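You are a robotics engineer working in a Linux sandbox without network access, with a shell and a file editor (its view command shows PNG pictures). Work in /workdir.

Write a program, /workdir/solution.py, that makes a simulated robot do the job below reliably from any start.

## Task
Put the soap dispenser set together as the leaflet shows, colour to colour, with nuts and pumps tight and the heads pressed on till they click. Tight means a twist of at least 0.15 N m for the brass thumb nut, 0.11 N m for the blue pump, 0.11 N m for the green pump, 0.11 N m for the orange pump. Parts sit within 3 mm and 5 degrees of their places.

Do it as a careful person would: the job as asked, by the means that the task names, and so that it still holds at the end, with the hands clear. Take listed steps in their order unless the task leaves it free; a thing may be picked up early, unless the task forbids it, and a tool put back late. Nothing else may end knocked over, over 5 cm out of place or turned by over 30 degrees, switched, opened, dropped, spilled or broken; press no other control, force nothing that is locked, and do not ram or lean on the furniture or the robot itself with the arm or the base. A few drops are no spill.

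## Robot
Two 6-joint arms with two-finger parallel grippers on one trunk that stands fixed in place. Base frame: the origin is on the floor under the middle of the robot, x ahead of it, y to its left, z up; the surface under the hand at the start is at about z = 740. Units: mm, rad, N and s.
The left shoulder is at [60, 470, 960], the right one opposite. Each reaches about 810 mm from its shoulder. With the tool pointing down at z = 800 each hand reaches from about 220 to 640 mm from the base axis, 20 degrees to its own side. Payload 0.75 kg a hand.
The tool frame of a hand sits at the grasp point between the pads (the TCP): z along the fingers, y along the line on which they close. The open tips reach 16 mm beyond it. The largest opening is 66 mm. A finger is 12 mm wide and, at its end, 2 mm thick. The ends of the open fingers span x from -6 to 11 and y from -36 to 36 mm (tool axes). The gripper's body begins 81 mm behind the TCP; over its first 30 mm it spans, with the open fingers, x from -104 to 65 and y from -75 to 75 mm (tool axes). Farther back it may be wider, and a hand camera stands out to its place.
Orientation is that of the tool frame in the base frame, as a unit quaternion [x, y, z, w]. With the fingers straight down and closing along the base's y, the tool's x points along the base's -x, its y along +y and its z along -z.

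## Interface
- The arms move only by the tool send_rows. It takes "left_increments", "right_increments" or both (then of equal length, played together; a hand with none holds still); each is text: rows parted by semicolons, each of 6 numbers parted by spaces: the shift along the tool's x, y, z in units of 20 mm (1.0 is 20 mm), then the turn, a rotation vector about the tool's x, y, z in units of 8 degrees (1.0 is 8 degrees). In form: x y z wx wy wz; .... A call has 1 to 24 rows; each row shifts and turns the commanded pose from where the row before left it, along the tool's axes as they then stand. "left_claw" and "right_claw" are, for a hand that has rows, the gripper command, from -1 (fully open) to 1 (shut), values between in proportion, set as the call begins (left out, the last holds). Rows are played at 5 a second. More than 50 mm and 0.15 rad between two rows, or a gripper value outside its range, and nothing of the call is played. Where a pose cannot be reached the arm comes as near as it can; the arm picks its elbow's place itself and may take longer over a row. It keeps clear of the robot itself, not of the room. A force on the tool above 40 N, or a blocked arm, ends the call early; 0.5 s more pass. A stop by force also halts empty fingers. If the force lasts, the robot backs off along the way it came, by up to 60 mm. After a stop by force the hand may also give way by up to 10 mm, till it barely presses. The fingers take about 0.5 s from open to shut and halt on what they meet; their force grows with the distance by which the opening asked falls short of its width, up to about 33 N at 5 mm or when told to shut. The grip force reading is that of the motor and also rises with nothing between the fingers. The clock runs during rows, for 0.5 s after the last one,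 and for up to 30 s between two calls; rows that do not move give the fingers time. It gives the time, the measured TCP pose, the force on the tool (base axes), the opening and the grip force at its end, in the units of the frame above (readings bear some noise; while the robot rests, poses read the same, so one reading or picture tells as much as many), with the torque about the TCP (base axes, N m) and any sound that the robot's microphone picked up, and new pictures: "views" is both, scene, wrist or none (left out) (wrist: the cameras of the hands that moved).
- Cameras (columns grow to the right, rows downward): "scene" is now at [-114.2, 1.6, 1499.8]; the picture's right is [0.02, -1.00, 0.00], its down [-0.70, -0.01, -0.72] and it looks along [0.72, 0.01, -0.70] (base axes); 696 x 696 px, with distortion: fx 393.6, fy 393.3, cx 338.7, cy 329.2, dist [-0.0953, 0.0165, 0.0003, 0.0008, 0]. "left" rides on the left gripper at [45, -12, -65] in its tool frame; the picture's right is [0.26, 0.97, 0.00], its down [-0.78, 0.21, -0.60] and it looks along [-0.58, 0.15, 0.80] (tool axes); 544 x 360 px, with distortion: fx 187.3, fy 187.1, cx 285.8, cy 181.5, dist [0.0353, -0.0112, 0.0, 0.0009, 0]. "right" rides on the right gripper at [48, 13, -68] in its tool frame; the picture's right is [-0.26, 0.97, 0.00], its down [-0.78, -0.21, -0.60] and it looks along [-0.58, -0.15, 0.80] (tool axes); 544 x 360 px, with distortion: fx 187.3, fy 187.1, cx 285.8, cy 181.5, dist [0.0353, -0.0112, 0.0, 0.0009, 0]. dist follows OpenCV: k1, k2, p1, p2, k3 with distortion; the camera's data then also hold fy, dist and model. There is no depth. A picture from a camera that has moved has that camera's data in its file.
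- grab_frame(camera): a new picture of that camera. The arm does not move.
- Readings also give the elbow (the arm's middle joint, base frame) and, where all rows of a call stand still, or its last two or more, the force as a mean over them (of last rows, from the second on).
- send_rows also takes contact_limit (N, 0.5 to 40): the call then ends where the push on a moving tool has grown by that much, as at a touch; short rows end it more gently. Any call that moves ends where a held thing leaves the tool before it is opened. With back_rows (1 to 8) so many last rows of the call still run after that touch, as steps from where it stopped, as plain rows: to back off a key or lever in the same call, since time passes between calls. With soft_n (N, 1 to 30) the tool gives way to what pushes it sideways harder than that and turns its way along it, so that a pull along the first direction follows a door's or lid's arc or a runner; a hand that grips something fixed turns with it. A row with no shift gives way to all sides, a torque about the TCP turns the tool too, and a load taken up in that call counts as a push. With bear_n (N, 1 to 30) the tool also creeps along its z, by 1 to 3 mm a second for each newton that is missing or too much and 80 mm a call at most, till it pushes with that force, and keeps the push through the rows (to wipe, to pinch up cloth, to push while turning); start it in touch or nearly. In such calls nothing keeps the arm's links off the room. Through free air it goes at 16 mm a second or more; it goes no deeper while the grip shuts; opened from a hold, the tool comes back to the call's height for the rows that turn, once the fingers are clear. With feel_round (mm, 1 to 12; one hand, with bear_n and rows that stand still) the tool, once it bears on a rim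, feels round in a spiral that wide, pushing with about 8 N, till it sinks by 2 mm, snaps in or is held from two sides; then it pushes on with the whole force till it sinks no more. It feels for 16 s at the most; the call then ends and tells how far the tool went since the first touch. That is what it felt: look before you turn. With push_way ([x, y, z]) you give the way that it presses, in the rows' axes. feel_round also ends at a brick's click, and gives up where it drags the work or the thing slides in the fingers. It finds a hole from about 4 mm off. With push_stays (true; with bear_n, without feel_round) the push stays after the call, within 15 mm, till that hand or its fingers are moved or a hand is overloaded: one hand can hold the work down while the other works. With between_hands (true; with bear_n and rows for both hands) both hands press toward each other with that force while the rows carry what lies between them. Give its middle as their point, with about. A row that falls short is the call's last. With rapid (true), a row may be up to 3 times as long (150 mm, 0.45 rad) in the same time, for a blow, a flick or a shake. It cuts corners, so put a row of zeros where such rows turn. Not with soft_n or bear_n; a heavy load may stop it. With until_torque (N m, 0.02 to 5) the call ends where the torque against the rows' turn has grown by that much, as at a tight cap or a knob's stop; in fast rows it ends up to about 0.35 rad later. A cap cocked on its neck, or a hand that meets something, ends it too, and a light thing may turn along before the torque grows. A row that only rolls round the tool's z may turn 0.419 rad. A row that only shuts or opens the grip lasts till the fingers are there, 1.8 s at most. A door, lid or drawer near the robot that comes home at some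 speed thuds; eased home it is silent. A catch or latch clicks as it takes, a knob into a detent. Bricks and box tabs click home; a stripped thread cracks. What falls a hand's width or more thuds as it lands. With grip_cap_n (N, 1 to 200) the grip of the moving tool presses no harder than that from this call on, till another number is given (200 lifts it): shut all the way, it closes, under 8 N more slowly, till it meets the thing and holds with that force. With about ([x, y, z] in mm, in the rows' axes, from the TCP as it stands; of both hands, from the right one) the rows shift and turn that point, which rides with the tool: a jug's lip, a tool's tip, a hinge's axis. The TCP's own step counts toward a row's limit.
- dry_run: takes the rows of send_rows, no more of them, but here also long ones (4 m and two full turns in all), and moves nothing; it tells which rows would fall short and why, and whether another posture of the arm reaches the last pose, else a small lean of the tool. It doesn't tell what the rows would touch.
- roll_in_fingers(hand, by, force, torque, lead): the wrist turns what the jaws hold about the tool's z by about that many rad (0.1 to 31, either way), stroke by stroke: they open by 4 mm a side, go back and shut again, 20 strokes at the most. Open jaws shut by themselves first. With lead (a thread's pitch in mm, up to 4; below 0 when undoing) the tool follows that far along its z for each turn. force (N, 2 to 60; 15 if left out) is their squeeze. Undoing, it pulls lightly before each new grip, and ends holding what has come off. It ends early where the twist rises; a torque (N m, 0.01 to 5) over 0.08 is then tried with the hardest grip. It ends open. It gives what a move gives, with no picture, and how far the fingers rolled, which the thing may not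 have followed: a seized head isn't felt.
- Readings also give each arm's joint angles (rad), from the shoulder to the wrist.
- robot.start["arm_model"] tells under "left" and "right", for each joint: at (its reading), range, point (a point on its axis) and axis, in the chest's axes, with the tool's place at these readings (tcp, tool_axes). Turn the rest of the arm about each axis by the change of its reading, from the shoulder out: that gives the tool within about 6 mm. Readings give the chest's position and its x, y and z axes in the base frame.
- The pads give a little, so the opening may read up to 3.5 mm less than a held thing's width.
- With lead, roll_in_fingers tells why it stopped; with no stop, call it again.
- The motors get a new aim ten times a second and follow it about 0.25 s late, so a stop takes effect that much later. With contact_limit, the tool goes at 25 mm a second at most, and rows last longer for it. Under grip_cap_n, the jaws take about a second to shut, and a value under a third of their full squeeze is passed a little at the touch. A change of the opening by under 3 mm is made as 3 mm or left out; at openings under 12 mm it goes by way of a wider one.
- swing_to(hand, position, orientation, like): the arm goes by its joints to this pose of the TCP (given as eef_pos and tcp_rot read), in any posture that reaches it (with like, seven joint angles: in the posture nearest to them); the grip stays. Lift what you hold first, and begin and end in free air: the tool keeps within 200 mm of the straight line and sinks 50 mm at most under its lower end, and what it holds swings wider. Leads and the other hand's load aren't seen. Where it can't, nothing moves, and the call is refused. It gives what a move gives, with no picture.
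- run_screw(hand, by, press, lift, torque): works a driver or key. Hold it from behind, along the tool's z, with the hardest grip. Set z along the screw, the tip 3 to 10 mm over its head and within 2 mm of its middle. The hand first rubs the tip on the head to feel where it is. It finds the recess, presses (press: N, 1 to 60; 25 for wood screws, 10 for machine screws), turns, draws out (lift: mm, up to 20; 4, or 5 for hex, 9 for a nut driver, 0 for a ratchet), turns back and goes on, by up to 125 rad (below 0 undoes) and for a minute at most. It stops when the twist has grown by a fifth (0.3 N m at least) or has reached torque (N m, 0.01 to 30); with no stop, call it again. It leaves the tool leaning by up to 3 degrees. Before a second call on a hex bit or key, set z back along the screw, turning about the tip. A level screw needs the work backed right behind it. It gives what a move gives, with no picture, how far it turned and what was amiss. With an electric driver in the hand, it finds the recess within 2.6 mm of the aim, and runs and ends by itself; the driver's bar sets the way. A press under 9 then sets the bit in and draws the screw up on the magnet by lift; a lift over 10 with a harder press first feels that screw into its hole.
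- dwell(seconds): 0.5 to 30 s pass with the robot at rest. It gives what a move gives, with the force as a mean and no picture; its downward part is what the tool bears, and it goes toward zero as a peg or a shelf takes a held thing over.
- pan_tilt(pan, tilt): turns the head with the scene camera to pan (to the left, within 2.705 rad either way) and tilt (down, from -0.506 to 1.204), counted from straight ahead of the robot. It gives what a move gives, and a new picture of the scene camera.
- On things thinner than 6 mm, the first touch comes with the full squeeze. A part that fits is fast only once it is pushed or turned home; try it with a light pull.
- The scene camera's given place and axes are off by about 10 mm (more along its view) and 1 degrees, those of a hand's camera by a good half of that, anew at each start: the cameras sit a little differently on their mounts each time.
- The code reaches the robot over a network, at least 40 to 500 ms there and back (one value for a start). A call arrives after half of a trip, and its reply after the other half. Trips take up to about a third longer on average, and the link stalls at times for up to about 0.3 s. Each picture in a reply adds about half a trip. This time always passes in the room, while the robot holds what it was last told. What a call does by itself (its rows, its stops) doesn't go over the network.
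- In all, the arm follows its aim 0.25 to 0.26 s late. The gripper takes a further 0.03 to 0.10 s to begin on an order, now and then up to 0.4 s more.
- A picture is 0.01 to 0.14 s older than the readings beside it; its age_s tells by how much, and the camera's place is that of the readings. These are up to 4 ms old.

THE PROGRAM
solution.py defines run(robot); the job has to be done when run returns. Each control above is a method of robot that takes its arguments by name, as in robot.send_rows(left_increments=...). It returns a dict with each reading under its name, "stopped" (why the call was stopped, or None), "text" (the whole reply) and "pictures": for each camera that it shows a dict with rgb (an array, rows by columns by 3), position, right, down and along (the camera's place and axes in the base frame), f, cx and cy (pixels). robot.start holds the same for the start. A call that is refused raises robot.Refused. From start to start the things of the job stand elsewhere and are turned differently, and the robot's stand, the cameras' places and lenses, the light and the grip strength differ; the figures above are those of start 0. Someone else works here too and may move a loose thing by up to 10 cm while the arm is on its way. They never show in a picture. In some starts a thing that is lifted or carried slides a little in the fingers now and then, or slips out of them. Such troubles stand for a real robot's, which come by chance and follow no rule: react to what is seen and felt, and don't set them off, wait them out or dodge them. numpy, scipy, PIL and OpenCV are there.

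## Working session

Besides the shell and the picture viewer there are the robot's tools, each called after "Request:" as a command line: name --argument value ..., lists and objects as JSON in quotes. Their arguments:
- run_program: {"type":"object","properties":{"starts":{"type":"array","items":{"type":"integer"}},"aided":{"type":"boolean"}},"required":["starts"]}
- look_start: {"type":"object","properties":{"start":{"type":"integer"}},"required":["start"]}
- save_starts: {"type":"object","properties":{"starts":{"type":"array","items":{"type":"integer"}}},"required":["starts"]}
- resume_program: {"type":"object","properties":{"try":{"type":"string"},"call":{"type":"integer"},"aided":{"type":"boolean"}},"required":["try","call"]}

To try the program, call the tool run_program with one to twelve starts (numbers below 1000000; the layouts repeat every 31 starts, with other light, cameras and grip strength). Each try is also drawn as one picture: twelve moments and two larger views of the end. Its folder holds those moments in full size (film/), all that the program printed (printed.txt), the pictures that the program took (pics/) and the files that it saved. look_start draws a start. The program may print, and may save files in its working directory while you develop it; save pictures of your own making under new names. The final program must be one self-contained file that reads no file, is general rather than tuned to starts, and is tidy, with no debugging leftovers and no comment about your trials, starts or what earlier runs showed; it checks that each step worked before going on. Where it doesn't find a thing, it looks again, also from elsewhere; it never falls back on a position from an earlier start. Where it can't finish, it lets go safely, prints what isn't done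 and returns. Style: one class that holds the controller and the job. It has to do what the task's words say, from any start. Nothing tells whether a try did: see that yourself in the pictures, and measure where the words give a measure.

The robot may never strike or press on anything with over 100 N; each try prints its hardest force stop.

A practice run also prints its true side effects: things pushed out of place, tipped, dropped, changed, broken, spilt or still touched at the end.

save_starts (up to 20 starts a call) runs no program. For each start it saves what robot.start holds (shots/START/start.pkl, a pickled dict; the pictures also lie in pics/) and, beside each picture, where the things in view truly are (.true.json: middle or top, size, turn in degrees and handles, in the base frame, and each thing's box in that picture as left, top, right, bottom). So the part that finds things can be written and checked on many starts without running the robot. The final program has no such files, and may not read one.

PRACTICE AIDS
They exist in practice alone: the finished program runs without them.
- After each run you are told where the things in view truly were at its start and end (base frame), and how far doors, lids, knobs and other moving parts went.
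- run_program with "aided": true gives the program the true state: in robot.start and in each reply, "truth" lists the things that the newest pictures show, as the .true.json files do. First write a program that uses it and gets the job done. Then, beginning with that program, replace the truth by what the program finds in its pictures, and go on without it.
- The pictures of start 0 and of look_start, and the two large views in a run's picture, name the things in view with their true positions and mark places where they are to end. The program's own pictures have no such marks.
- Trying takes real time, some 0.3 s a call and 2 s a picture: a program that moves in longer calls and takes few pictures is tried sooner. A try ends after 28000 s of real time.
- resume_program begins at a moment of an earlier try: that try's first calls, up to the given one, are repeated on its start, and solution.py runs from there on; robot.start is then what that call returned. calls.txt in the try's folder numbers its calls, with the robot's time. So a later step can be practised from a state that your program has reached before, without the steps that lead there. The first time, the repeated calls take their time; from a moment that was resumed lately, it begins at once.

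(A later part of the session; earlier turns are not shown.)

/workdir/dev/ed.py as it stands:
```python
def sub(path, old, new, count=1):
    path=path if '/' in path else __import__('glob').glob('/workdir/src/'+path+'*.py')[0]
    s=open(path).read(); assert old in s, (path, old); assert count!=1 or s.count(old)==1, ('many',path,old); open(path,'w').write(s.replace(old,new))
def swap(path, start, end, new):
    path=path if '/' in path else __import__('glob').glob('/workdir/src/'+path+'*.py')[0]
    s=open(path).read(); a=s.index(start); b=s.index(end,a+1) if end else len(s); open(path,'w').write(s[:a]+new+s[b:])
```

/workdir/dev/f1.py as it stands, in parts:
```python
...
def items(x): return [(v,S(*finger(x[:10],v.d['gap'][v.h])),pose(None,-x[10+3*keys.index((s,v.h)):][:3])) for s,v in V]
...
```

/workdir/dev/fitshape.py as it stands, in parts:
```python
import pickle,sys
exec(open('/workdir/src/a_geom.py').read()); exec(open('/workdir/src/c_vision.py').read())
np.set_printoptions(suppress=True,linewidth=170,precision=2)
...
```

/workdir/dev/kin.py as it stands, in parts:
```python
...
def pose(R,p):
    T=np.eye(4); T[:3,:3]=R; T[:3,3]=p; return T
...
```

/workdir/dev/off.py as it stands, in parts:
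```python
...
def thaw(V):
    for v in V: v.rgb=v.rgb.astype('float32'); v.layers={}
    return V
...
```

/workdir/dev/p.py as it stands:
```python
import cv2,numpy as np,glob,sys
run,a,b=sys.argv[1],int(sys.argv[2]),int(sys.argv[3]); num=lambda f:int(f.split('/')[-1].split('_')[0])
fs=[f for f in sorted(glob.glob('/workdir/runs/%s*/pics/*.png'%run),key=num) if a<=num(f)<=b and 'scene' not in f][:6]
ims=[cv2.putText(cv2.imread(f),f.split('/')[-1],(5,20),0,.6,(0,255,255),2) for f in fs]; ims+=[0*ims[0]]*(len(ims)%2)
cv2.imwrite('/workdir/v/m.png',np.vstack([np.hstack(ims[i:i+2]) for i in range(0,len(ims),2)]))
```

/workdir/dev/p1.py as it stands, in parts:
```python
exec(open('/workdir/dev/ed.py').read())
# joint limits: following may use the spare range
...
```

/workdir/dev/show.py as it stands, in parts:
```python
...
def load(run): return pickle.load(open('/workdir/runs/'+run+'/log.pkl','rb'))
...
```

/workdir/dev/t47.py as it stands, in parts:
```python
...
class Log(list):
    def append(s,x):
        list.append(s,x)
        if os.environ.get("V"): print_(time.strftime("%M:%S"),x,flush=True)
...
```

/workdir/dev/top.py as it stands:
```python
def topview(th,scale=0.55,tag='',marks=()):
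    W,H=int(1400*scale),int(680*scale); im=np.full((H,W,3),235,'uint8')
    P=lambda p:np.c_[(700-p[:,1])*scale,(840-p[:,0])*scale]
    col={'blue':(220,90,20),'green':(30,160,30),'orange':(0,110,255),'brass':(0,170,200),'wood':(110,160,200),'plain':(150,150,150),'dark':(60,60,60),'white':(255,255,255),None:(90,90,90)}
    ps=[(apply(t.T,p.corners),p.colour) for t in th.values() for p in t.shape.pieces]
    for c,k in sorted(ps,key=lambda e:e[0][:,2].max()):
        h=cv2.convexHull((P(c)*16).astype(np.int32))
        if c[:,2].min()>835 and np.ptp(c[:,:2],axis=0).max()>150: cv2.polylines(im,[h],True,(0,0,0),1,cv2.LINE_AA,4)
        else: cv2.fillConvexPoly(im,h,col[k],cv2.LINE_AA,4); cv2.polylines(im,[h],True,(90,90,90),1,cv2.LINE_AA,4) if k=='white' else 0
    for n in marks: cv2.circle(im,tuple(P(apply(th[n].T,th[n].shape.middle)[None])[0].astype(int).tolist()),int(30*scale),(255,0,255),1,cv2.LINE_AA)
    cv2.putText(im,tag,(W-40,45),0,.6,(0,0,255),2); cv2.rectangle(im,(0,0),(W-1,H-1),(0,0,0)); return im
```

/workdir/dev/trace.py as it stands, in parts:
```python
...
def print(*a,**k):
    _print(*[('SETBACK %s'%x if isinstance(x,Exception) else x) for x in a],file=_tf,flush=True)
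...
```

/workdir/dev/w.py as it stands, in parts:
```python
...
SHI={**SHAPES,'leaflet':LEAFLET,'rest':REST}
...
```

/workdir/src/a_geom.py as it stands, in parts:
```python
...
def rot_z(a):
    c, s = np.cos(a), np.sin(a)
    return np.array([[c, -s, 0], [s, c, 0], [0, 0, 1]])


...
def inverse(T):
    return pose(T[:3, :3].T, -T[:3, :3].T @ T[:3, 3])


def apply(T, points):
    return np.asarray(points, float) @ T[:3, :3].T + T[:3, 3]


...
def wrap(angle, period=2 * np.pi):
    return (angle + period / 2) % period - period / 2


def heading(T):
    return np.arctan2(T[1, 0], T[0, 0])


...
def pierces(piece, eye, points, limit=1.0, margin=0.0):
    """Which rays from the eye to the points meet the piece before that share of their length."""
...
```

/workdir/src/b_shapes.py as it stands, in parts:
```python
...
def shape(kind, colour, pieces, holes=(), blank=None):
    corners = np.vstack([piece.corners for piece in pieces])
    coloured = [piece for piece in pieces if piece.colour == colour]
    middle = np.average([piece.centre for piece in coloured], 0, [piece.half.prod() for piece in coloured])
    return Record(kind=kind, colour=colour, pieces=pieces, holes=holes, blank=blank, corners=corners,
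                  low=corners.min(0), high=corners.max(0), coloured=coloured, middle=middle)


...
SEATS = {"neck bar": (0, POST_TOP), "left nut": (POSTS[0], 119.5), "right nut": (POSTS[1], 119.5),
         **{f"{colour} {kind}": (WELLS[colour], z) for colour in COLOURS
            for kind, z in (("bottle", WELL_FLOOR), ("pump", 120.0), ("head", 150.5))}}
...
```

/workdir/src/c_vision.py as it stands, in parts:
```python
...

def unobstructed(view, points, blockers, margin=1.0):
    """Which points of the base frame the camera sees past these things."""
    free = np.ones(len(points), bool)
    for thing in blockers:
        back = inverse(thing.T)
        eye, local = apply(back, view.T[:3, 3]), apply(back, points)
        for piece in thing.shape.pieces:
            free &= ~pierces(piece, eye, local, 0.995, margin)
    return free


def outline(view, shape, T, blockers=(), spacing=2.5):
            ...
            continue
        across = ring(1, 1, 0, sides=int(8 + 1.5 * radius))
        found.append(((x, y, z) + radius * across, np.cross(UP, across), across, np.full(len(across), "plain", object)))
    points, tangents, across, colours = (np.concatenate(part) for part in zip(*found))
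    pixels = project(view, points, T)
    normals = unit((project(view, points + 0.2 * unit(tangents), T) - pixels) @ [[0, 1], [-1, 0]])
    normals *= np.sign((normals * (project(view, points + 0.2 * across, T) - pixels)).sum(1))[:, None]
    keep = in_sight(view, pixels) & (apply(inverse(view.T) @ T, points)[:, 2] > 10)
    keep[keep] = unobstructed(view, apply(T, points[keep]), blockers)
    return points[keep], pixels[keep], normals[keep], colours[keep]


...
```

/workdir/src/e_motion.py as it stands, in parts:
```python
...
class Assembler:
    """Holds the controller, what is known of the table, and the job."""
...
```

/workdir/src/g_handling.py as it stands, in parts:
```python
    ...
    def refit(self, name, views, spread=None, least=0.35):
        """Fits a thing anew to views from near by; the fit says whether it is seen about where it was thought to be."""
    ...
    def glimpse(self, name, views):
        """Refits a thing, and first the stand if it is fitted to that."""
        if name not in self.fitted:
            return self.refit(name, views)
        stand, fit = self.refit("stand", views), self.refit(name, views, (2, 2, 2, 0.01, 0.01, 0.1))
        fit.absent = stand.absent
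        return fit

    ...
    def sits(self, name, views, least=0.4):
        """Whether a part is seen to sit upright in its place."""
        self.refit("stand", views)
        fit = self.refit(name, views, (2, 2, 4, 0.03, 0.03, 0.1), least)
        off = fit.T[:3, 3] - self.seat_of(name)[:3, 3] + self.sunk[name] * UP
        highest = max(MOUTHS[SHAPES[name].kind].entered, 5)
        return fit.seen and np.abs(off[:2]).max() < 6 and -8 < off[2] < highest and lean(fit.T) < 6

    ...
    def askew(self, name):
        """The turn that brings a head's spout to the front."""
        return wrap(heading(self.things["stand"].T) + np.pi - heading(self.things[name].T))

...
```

View /workdir/v/m.png

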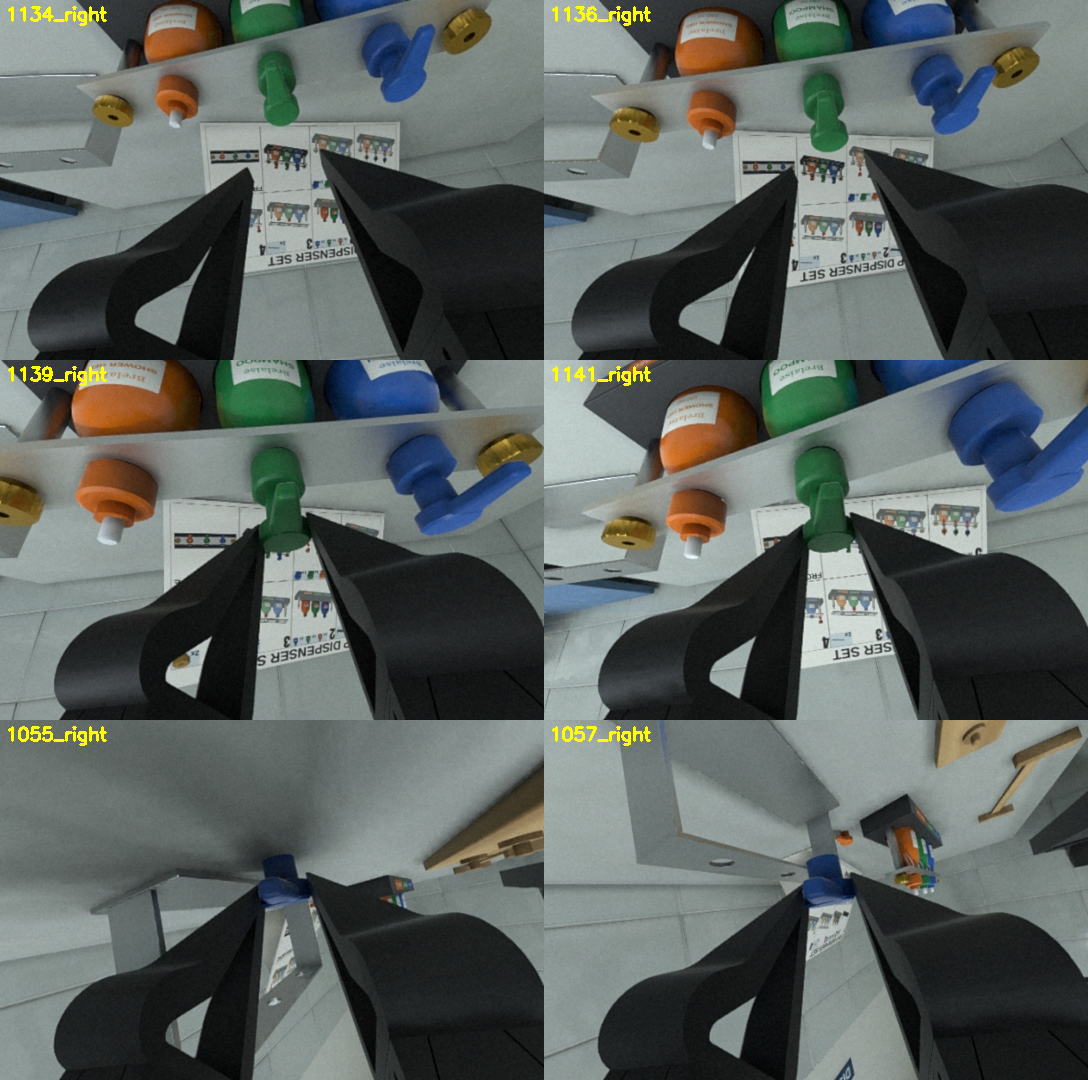

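```bash
cd /workdir && cat > dev/t53.py <<'E'
exec(open('/workdir/dev/w.py').read())
def tr(truth,name):
    c,k=(name.split()+[''])[:2]
    n={'bottle':c+' dispenser bottle','head':c+' pump head'}.get(k,{'stand':'dispenser stand'}.get(name,name))
    return next((t for t in truth if t['name']==n),None)
def mk(e):
    x=Assembler.__new__(Assembler); x.things={k:Record(shape=SHI[k],T=T.copy()) for k,T in e['things'].items()}
    x.fitted=e['fitted']; x.sunk=e['sunk']; x.lost=set(); x.fast=set(e['fitted']); x.arms={}; x.searched=set(); return x
def entries(pat='072'):
    for d in sorted(glob.glob('/workdir/runs/%s*'%pat)):
        for e in pickle.load(open(d+'/heads.pkl','rb')):
            thaw([e['view']]); e['run']=d[-3:]; yield e
if __name__=='__main__' and sys.argv[0].endswith('t53.py'):
  for e in entries():
    if e['by']!='leave': continue
    x=mk(e); n=e['name']; b=n.split()[0]+' bottle'; v=e['view']
    th,tb,ts=tr(e['truth'],n),tr(e['truth'],b),tr(e['truth'],'stand')
    if not(th and ts): print('no truth'); continue
    x.refit('stand',[v]); a0=-np.degrees(x.askew(n)); x.sits(n,[v],.5); a1=-np.degrees(x.askew(n))
    f=x.refit(b,[v],(1.5,1.5,1,.004,.004,.15),0.0); by=np.degrees(wrap(heading(f.T)-heading(x.things['stand'].T),np.pi))
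    cam=apply(inverse(x.things['stand'].T),v.T[:3,3])-(0,*SEATS[n])
    print(e['run'],n[:2],v.hand[0],'cam',cam.round(),'head true %.0f before %.1f after %.1f'%(th['yaw']-ts['yaw'],a0,a1),'| bottle true',(tb['yaw']-ts['yaw']+405)%90-45 if tb else '?','%.1f share %.2f'%(by,f.share))
E
export OMP_NUM_THREADS=1 OPENBLAS_NUM_THREADS=1; python dev/t53.py
```

```text
165 bl l cam [-78. -10. 140.] head true 0 before -0.5 after -1.2 | bottle true -1.0 -3.2 share 0.50
165 gr r cam [-66.  14. 152.] head true 0 before 0.3 after 0.3 | bottle true 1.0 -2.1 share 0.25
165 or r cam [-45.   8. 159.] head true 1 before -0.0 after 0.7 | bottle true 1.0 4.0 share 0.00
174 bl l cam [-41.  -9. 148.] head true -1 before -0.5 after -1.4 | bottle true -1.0 2.6 share 0.32
174 gr l cam [-41. -11. 150.] head true -1 before 0.0 after -1.2 | bottle true 1.0 2.3 share 0.17
174 or l cam [-79. -12. 125.] head true 0 before -0.6 after -1.1 | bottle true -1.0 2.4 share 0.67
177 bl l cam [-47.  -3. 162.] head true -2 before -0.9 after -1.5 | bottle true -2.0 7.4 share 0.33
177 gr l cam [ 45.   9. 161.] head true 0 before 0.6 after -0.4 | bottle true 1.0 0.9 share 0.00
177 or l cam [-108.    7.  123.] head true -6 before 0.5 after -6.4 | bottle true 1.0 10.0 share 0.63
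177 or l cam [-99.  26. 123.] head true -2 before -0.3 after 0.1 | bottle true -1.0 4.2 share 0.35
179 bl l cam [-48. -10. 158.] head true 0 before -0.1 after -0.6 | bottle true 1.0 5.4 share 0.23
179 gr l cam [-47. -12. 158.] head true -1 before -0.9 after -1.2 | bottle true -2.0 -2.4 share 0.00
179 or l cam [-84. -13. 136.] head true 0 before -0.6 after -0.9 | bottle true -1.0 -0.1 share 0.60
180 bl l cam [-58. -13. 147.] head true 0 before -0.1 after -0.8 | bottle true -1.0 -0.4 share 0.30
180 gr l cam [-32.  14. 158.] head true 0 before -0.1 after -0.2 | bottle true -1.0 2.2 share 0.03
180 or r cam [-29.  -9. 160.] head true -1 before -0.5 after -1.4 | bottle true -1.0 1.4 share 0.02
181 bl l cam [-72.  -5. 153.] head true 1 before 0.8 after 0.8 | bottle true 2.0 9.3 share 0.37
181 gr l cam [-24.   9. 173.] head true 1 before 0.2 after 0.9 | bottle true 1.0 4.6 share 0.16
181 or r cam [-44.   8. 127.] head true 1 before 0.1 after 0.8 | bottle true 2.0 -4.0 share 0.54
182 bl l cam [ 36.  19. 135.] head true 1 before 0.3 after 0.2 | bottle true 1.0 6.2 share 0.09
182 gr l cam [-103.  -44.  111.] head true 2 before -0.5 after 0.9 | bottle true -1.0 8.7 share 0.05
182 or r cam [-24. -13. 160.] head true 1 before 0.7 after 0.2 | bottle true 2.0 1.4 share 0.00
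185 bl l cam [-111.  -19.  128.] head true 4 before -0.0 after -2.7 | bottle true 0.0 3.0 share 0.53
185 gr r cam [-105.   19.  117.] head true -17 before -17.2 after -16.9 | bottle true -6.0 -3.6 share 0.41
185 gr r cam [-106.   13.  118.] head true -2 before -0.0 after 5.0 | bottle true -1.0 -6.0 share 0.43
185 gr r cam [-104.   19.  117.] head true -18 before -18.1 after -18.3 | bottle true -6.0 -2.7 share 0.42
185 gr r cam [-21. -14. 164.] head true -1 before -0.3 after -1.1 | bottle true -1.0 0.4 share 0.00
```

```bash
cd /workdir && cat > dev/t54.py <<'E'
exec(open('/workdir/dev/t53.py').read())
rows=[]
for e in entries():
    n=e['name']; v=e['view']; th,ts=tr(e['truth'],n),tr(e['truth'],'stand')
    if not(th and ts): continue
    true=wrap(th['yaw']-ts['yaw'],360); out=[]
    for off in (0,6,-6):
        x=mk(e); x.refit('stand',[v]); t=x.things[n]; t.T=pose(rot_z(heading(x.things['stand'].T)+np.pi+np.radians(true+off)),t.T[:3,3])
        f=x.glimpse(n,[v]); out.append(wrap(-np.degrees(x.askew(n))-true,360))
    cam=apply(inverse(t.T),v.T[:3,3]); rows.append([*out,f.share,*cam,true])
    if np.abs(out).max()>2.5: print(e['run'],n[:2],e['by'][:5],v.hand[0],'cam',cam.round(),'true',true,'err',np.round(out,1),'%.2f'%f.share)
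a=np.array(rows); print(len(a),'rms',np.sqrt((a[:,:3]**2).mean(0)),'share',a[:,3].mean())
E
export OMP_NUM_THREADS=1 OPENBLAS_NUM_THREADS=1; python dev/t54.py; python - <<'E'
exec(open('dev/ed.py').read())
sub('c_vision','''def unobstructed(view, points, blockers, margin=1.0):
    """Which points of the base frame the camera sees past these things."""
''','''def unobstructed(view, points, blockers, margin=1.0, colour=None):
    """Which points of the base frame the camera sees past these things. A colour is also lost against a pump of its own."""
''')
sub('c_vision','''            free &= ~pierces(piece, eye, local, 0.995, margin)
''','''            alike = thing.shape.kind == "pump" and piece.colour == thing.shape.colour == colour
            free &= ~pierces(piece, eye, local, 9.0 if alike else 0.995, margin)
''')
sub('c_vision','''unobstructed(view, apply(T, points[keep]), blockers)''','''unobstructed(view, apply(T, points[keep]), blockers, colour=shape.colour)''')
E
python dev/t54.py
```

```text
174 or reach l cam [ 76.  18. 110.] true -5.0 err [-0.7 -0.7 -6.9] 0.55
174 or leave l cam [ 78.  14. 136.] true 0.0 err [-1.2  4.5 -1.3] 0.71
177 or reach l cam [101.  22. 126.] true -2.0 err [  1.8   8.  -16. ] 0.55
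177 or reach l cam [103.  22. 105.] true -2.0 err [ 0.8  0.9 -9.4] 0.61
177 or leave l cam [105.  24. 130.] true -6.0 err [ -0.6  -0.5 -10.5] 0.58
177 or leave l cam [101. -26. 132.] true -2.0 err [2.1 2.6 2. ] 0.78
181 or leave r cam [ 42.  -8. 136.] true 1.0 err [-0.1 12.1 -0.1] 0.73
185 bl reach l cam [110.  25. 109.] true -2.0 err [-0.1 -0.1 -7.7] 0.65
185 bl leave l cam [112.  26. 137.] true 4.0 err [-0.7 -0.6 -6.8] 0.63
185 gr reach r cam [103.  22. 125.] true -1.0 err [  1.3  10.7 -13.5] 0.62
185 gr reach r cam [104.  24. 101.] true -1.0 err [ 0.7  0.8 -9.5] 0.66
185 gr leave r cam [106.  23. 126.] true -17.0 err [ 0.1  0.1 -5.5] 0.57
185 gr reach r cam [107.   2. 126.] true -17.0 err [ 4.1  4.1 -9.1] 0.53
185 gr reach r cam [108. -12. 100.] true -17.0 err [2.4 9.1 2.3] 0.65
185 gr leave r cam [108. -12. 127.] true -2.0 err [7.  7.1 1.3] 0.66
185 gr reach r cam [106.  -2. 125.] true -2.0 err [ 0.4 11.1  0.3] 0.70
185 gr reach r cam [105.  23. 100.] true -2.0 err [-0.3 -0.2 -9.2] 0.66
185 gr leave r cam [105.  24. 126.] true -18.0 err [-0.3 -0.3 -5.6] 0.61
77 rms [1.22 2.92 3.87] share 0.7183606989443597
165 bl reach l cam [ 77.  11. 123.] true -89.0 err [-1.   5.1 -0.9] 0.75
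174 or reach l cam [ 77.   9. 110.] true -5.0 err [-0.8  5.6 -0.8] 0.84
174 or leave l cam [ 78.  14. 136.] true 0.0 err [-1.3  4.6 -1.4] 0.79
177 or reach l cam [104.   3. 126.] true -2.0 err [-0.9  5.8 -5.2] 0.79
177 or reach l cam [104.  13. 105.] true -2.0 err [ 1.   5.3 -4.3] 0.82
177 or leave l cam [106.  18. 130.] true -6.0 err [-0.6  2.8 -7.3] 0.79
177 or reach l cam [104. -19. 128.] true -6.0 err [ 0.8  0.8 -6.1] 0.78
177 or leave l cam [103. -13. 133.] true -2.0 err [ 1.3  1.3 -5.3] 0.78
179 or reach l cam [ 86.  17. 140.] true -88.0 err [-1.6  5.7 -1.7] 0.81
179 or reach l cam [ 85.  16. 114.] true -88.0 err [ 0.3  6.3 -1.9] 0.82
179 or leave l cam [ 87.  15. 145.] true 0.0 err [-0.9  5.8 -1. ] 0.80
181 or leave r cam [ 42.  -8. 137.] true 1.0 err [-0.2 11.8 -0.3] 0.82
185 bl reach l cam [108.  30. 135.] true -2.0 err [-0.3  5.8 -5.3] 0.75
185 bl reach l cam [111.  15. 109.] true -2.0 err [ 0.1  5.  -2.2] 0.81
185 bl leave l cam [113.  23. 137.] true 4.0 err [ 0.1  5.9 -5.7] 0.77
185 gr reach r cam [105.  10. 125.] true -1.0 err [ 0.4  5.1 -6.5] 0.80
185 gr reach r cam [106.   9. 101.] true -1.0 err [ 2.1  5.1 -2. ] 0.83
185 gr leave r cam [107.  20. 126.] true -17.0 err [ 0.7  5.6 -3.6] 0.80
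185 gr reach r cam [107.  -2. 126.] true -17.0 err [ 0.3  3.8 -6.7] 0.79
185 gr reach r cam [108.   3. 100.] true -17.0 err [ 2.7  2.9 -5.2] 0.81
185 gr leave r cam [109.   5. 127.] true -2.0 err [-0.9  4.9 -7.5] 0.80
185 gr reach r cam [106.   9. 126.] true -2.0 err [-0.9  5.8 -5.5] 0.80
185 gr reach r cam [107.  11. 100.] true -2.0 err [ 1.2  7.6 -2.7] 0.83
185 gr leave r cam [104.  24. 126.] true -18.0 err [ 0.3  6.6 -5.7] 0.80
77 rms [0.81 3.17 2.61] share 0.805820185515825
```

```bash
cd /workdir && diff -r bak/src_ctx14 src | head -80
```

```text
diff -r bak/src_ctx14/b_shapes.py src/b_shapes.py
72c72,73
<            + [pose(rot_y(0.29) @ rot_x(side * roll), (0, 0, z)) for roll, z in ((np.pi / 2, 13), (1.19, 7.5)) for side in (1, -1)]}
---
>            + [pose(rot_y(0.29) @ rot_x(side * roll), (0, 0, z))
>               for roll, z in ((np.pi / 2, 13), (1.19, 7.5)) for side in (1, -1)]}
diff -r bak/src_ctx14/c_vision.py src/c_vision.py
94,95c94,95
< def unobstructed(view, points, blockers, margin=1.0):
<     """Which points of the base frame the camera sees past these things."""
---
> def unobstructed(view, points, blockers, margin=1.0, colour=None):
>     """Which points of the base frame the camera sees past these things. A colour is also lost against a pump of its own."""
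101c101,102
<             free &= ~pierces(piece, eye, local, 0.995, margin)
---
>             alike = thing.shape.kind == "pump" and piece.colour == thing.shape.colour == colour
>             free &= ~pierces(piece, eye, local, 9.0 if alike else 0.995, margin)
134c135
<     keep[keep] = unobstructed(view, apply(T, points[keep]), blockers)
---
>     keep[keep] = unobstructed(view, apply(T, points[keep]), blockers, colour=shape.colour)
diff -r bak/src_ctx14/g_handling.py src/g_handling.py
207c207,208
<         return [(abs(turn) / 150 + 1.5 * (turn != 0), seat @ pose(rot_z(np.radians(180 + turn)))) for turn in range(-180, 180, 30)]
---
>         return [(abs(turn) / 150 + 1.5 * (turn != 0), seat @ pose(rot_z(np.radians(180 + turn))))
>                 for turn in range(-180, 180, 30)]
diff -r bak/src_ctx14/h_job.py src/h_job.py
133c133,134
<                 back = nudged(fixture.T, np.r_[(home - fixture.T)[:2, 3], 0, 0, 0, wrap(heading(home) - heading(fixture.T), np.pi)])
---
>                 turn = wrap(heading(home) - heading(fixture.T), np.pi)
>                 back = nudged(fixture.T, np.r_[(home - fixture.T)[:2, 3], 0, 0, 0, turn])
135,136c136,137
<             move = self.best_drag(name, (goal for goal in sorted(goals, key=astray)[:60] if astray(goal) < astray(fixture.T) - 0.25
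<                                          and sweeps_clear(fixture, goal, self.obstacles(name))))
---
>             nearer = [goal for goal in sorted(goals, key=astray)[:60] if astray(goal) < astray(fixture.T) - 0.25]
>             move = self.best_drag(name, (goal for goal in nearer if sweeps_clear(fixture, goal, self.obstacles(name))))
```

```bash
cd /workdir && cat > dev/t55.py <<'E'
exec(open('/workdir/dev/t53.py').read())
_un=unobstructed
for masked in (1,0):
  if not masked: unobstructed=lambda v,p,b,margin=1.0,colour=None:_un(v,p,b,margin)
  rows=[]
  for e in entries():
    n=e['name']; v=e['view']; th,ts=tr(e['truth'],n),tr(e['truth'],'stand')
    if not(th and ts): continue
    true=wrap(th['yaw']-ts['yaw'],360); res={}
    x0=mk(e); x0.refit('stand',[v])
    for off in (-12,-6,0,6,12):
        x=mk({**e,'things':{k:t.T for k,t in x0.things.items()}}); t=x.things[n]; t.T=pose(rot_z(heading(x.things['stand'].T)+np.pi+np.radians(true+off)),t.T[:3,3])
        f=x.refit(n,[v],(2,2,2,.01,.01,.1)); res[off]=(f.share,wrap(-np.degrees(x.askew(n))-true,360))
    out=[max((res[o+d][0]+.03*(d==0),res[o+d][1]) for d in(-6,0,6))[1] for o in (0,6,-6)]
    cam=apply(inverse(t.T),v.T[:3,3]); rows.append(out)
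    if np.abs(out).max()>2.5: print(e['run'],n[:2],e['by'][:5],v.hand[0],'cam',cam.round(),'true',true,'err',np.round(out,1),' '.join('%.2f:%.0f'%r for r in res.values()))
  a=np.array(rows); print('masked',masked,len(a),'rms',np.sqrt((a[:,:3]**2).mean(0)))
E
export OMP_NUM_THREADS=1 OPENBLAS_NUM_THREADS=1; python dev/t55.py
```

```text
165 bl reach l cam [ 77.  -3. 123.] true -89.0 err [-1.   4.8 -0.9] 0.62:-12 0.75:-1 0.74:-1 0.74:5 0.74:10
177 or reach l cam [102. -21. 127.] true -2.0 err [-0.9  5.8 -5.2] 0.80:-13 0.79:-5 0.79:-1 0.80:6 0.71:8
177 or reach l cam [104. -18. 105.] true -2.0 err [ 1.   5.3 -4.3] 0.78:-10 0.82:-4 0.81:1 0.82:5 0.81:12
177 or leave l cam [106. -14. 130.] true -6.0 err [-0.6  2.8 -7.3] 0.72:-11 0.79:-7 0.80:-1 0.80:3 0.79:10
177 or leave l cam [101. -25. 133.] true -2.0 err [ 1.2  1.3 -5.5] 0.78:-12 0.78:-5 0.81:1 0.81:1 0.81:1
179 or reach l cam [ 86.  -6. 113.] true -88.0 err [ 0.3  6.3 -3.7] 0.82:-2 0.82:-4 0.82:0 0.82:6 0.82:13
185 bl reach l cam [112.  -2. 135.] true -2.0 err [-0.3  5.8 -0.3] 0.64:-11 0.75:-5 0.78:-0 0.78:6 0.78:11
185 bl reach l cam [111. -13. 109.] true -2.0 err [ 0.1  5.  -2.2] 0.76:-10 0.81:-2 0.81:0 0.81:5 0.81:12
185 bl leave l cam [114. -11. 137.] true 4.0 err [ 0.1  5.9 -5.7] 0.78:-7 0.77:-6 0.78:0 0.78:6 0.78:11
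185 gr reach r cam [104. -21. 125.] true -1.0 err [ 0.4  5.1 -6.5] 0.80:-11 0.80:-6 0.80:0 0.80:5 0.80:10
185 gr reach r cam [106. -12. 101.] true -1.0 err [ 2.1  5.1 -2. ] 0.78:-12 0.83:-2 0.81:2 0.82:5 0.83:10
185 gr leave r cam [108.  -9. 126.] true -17.0 err [ 0.7  5.6 -4.6] 0.78:-8 0.80:-5 0.80:1 0.80:6 0.80:12
185 gr reach r cam [104. -24. 126.] true -17.0 err [ 0.4  3.8 -6.7] 0.80:-11 0.79:-7 0.80:0 0.80:4 0.80:5
185 gr reach r cam [108. -13.  99.] true -17.0 err [ 2.7  2.9 -5.2] 0.81:-9 0.81:-5 0.83:3 0.83:3 0.83:3
185 gr leave r cam [107. -22. 128.] true -2.0 err [-0.9  4.9 -7.5] 0.79:-13 0.80:-8 0.79:-1 0.79:5 0.80:7
185 gr reach r cam [104. -21. 126.] true -2.0 err [-0.9  5.8 -5.5] 0.80:-12 0.80:-5 0.80:-1 0.80:6 0.80:10
185 gr reach r cam [107.  -9. 100.] true -2.0 err [ 1.1  7.6 -2.7] 0.79:-7 0.83:-3 0.83:1 0.83:8 0.83:8
185 gr leave r cam [107.  -9. 126.] true -18.0 err [ 0.3  6.6 -5.6] 0.71:-6 0.80:-6 0.80:0 0.80:7 0.79:12
masked 1 77 rms [0.8  2.6  2.49]
177 or leave l cam [100. -28. 133.] true -2.0 err [2.1 2.5 1.9] 0.51:-13 0.77:2 0.77:2 0.78:3 0.74:3
185 gr reach r cam [104. -23. 101.] true -1.0 err [ 0.7  0.8 -9.5] 0.66:-10 0.66:-10 0.69:1 0.69:1 0.69:16
185 gr reach r cam [104. -22. 127.] true -17.0 err [4.1 4.1 4.1] 0.61:-20 0.52:-9 0.67:4 0.67:4 0.67:4
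185 gr reach r cam [106. -24. 100.] true -17.0 err [9.1 9.1 2.3] 0.66:-16 0.65:2 0.65:2 0.68:9 0.68:9
185 gr leave r cam [107. -23. 128.] true -2.0 err [1.3 7.1 1.3] 0.60:-17 0.66:1 0.60:7 0.61:7 0.62:7
masked 0 77 rms [1.38 1.59 1.45]
```

```bash
cd /workdir && cp bak/src_ctx14/c_vision.py src/c_vision.py && ls runs/072_start185/pics | awk -F_ '$1>1185 && $1<1235' | grep png | sort -n | tr '\n' ' '; python dev/p.py 072_start185 1190 1222
```

```text
1187_right.png 1190_right.png 1192_right.png 1195_right.png 1197_right.png 1201_right.png 1203_right.png 1205_right.png 1210_right.png 1215_right.png 1217_right.png 1220_right.png 1222_right.png 1227_right.png 
```

View /workdir/v/m.png

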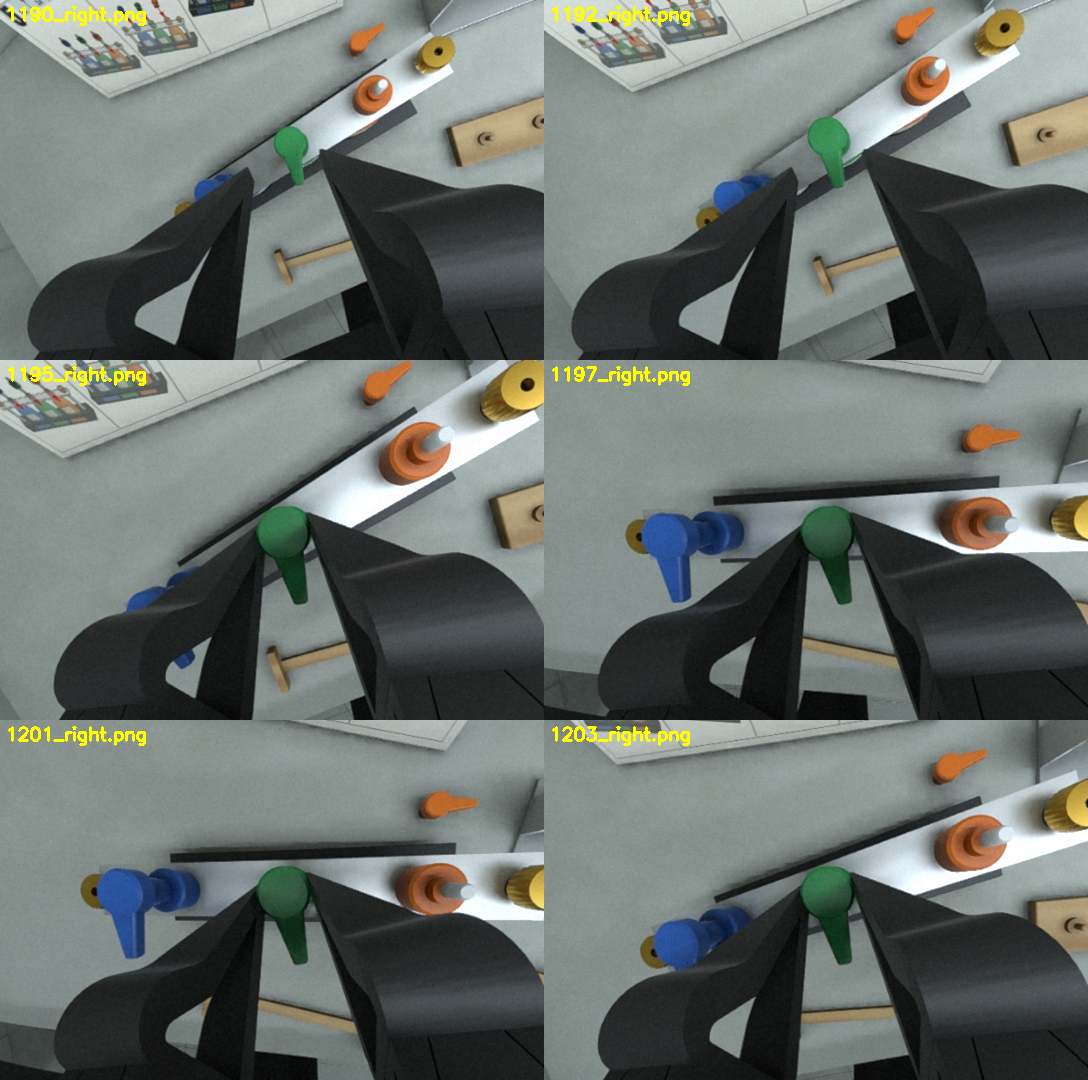

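```bash
cd /workdir && python dev/p.py 072_start185 1215 1245
```

```text
(no output)
```

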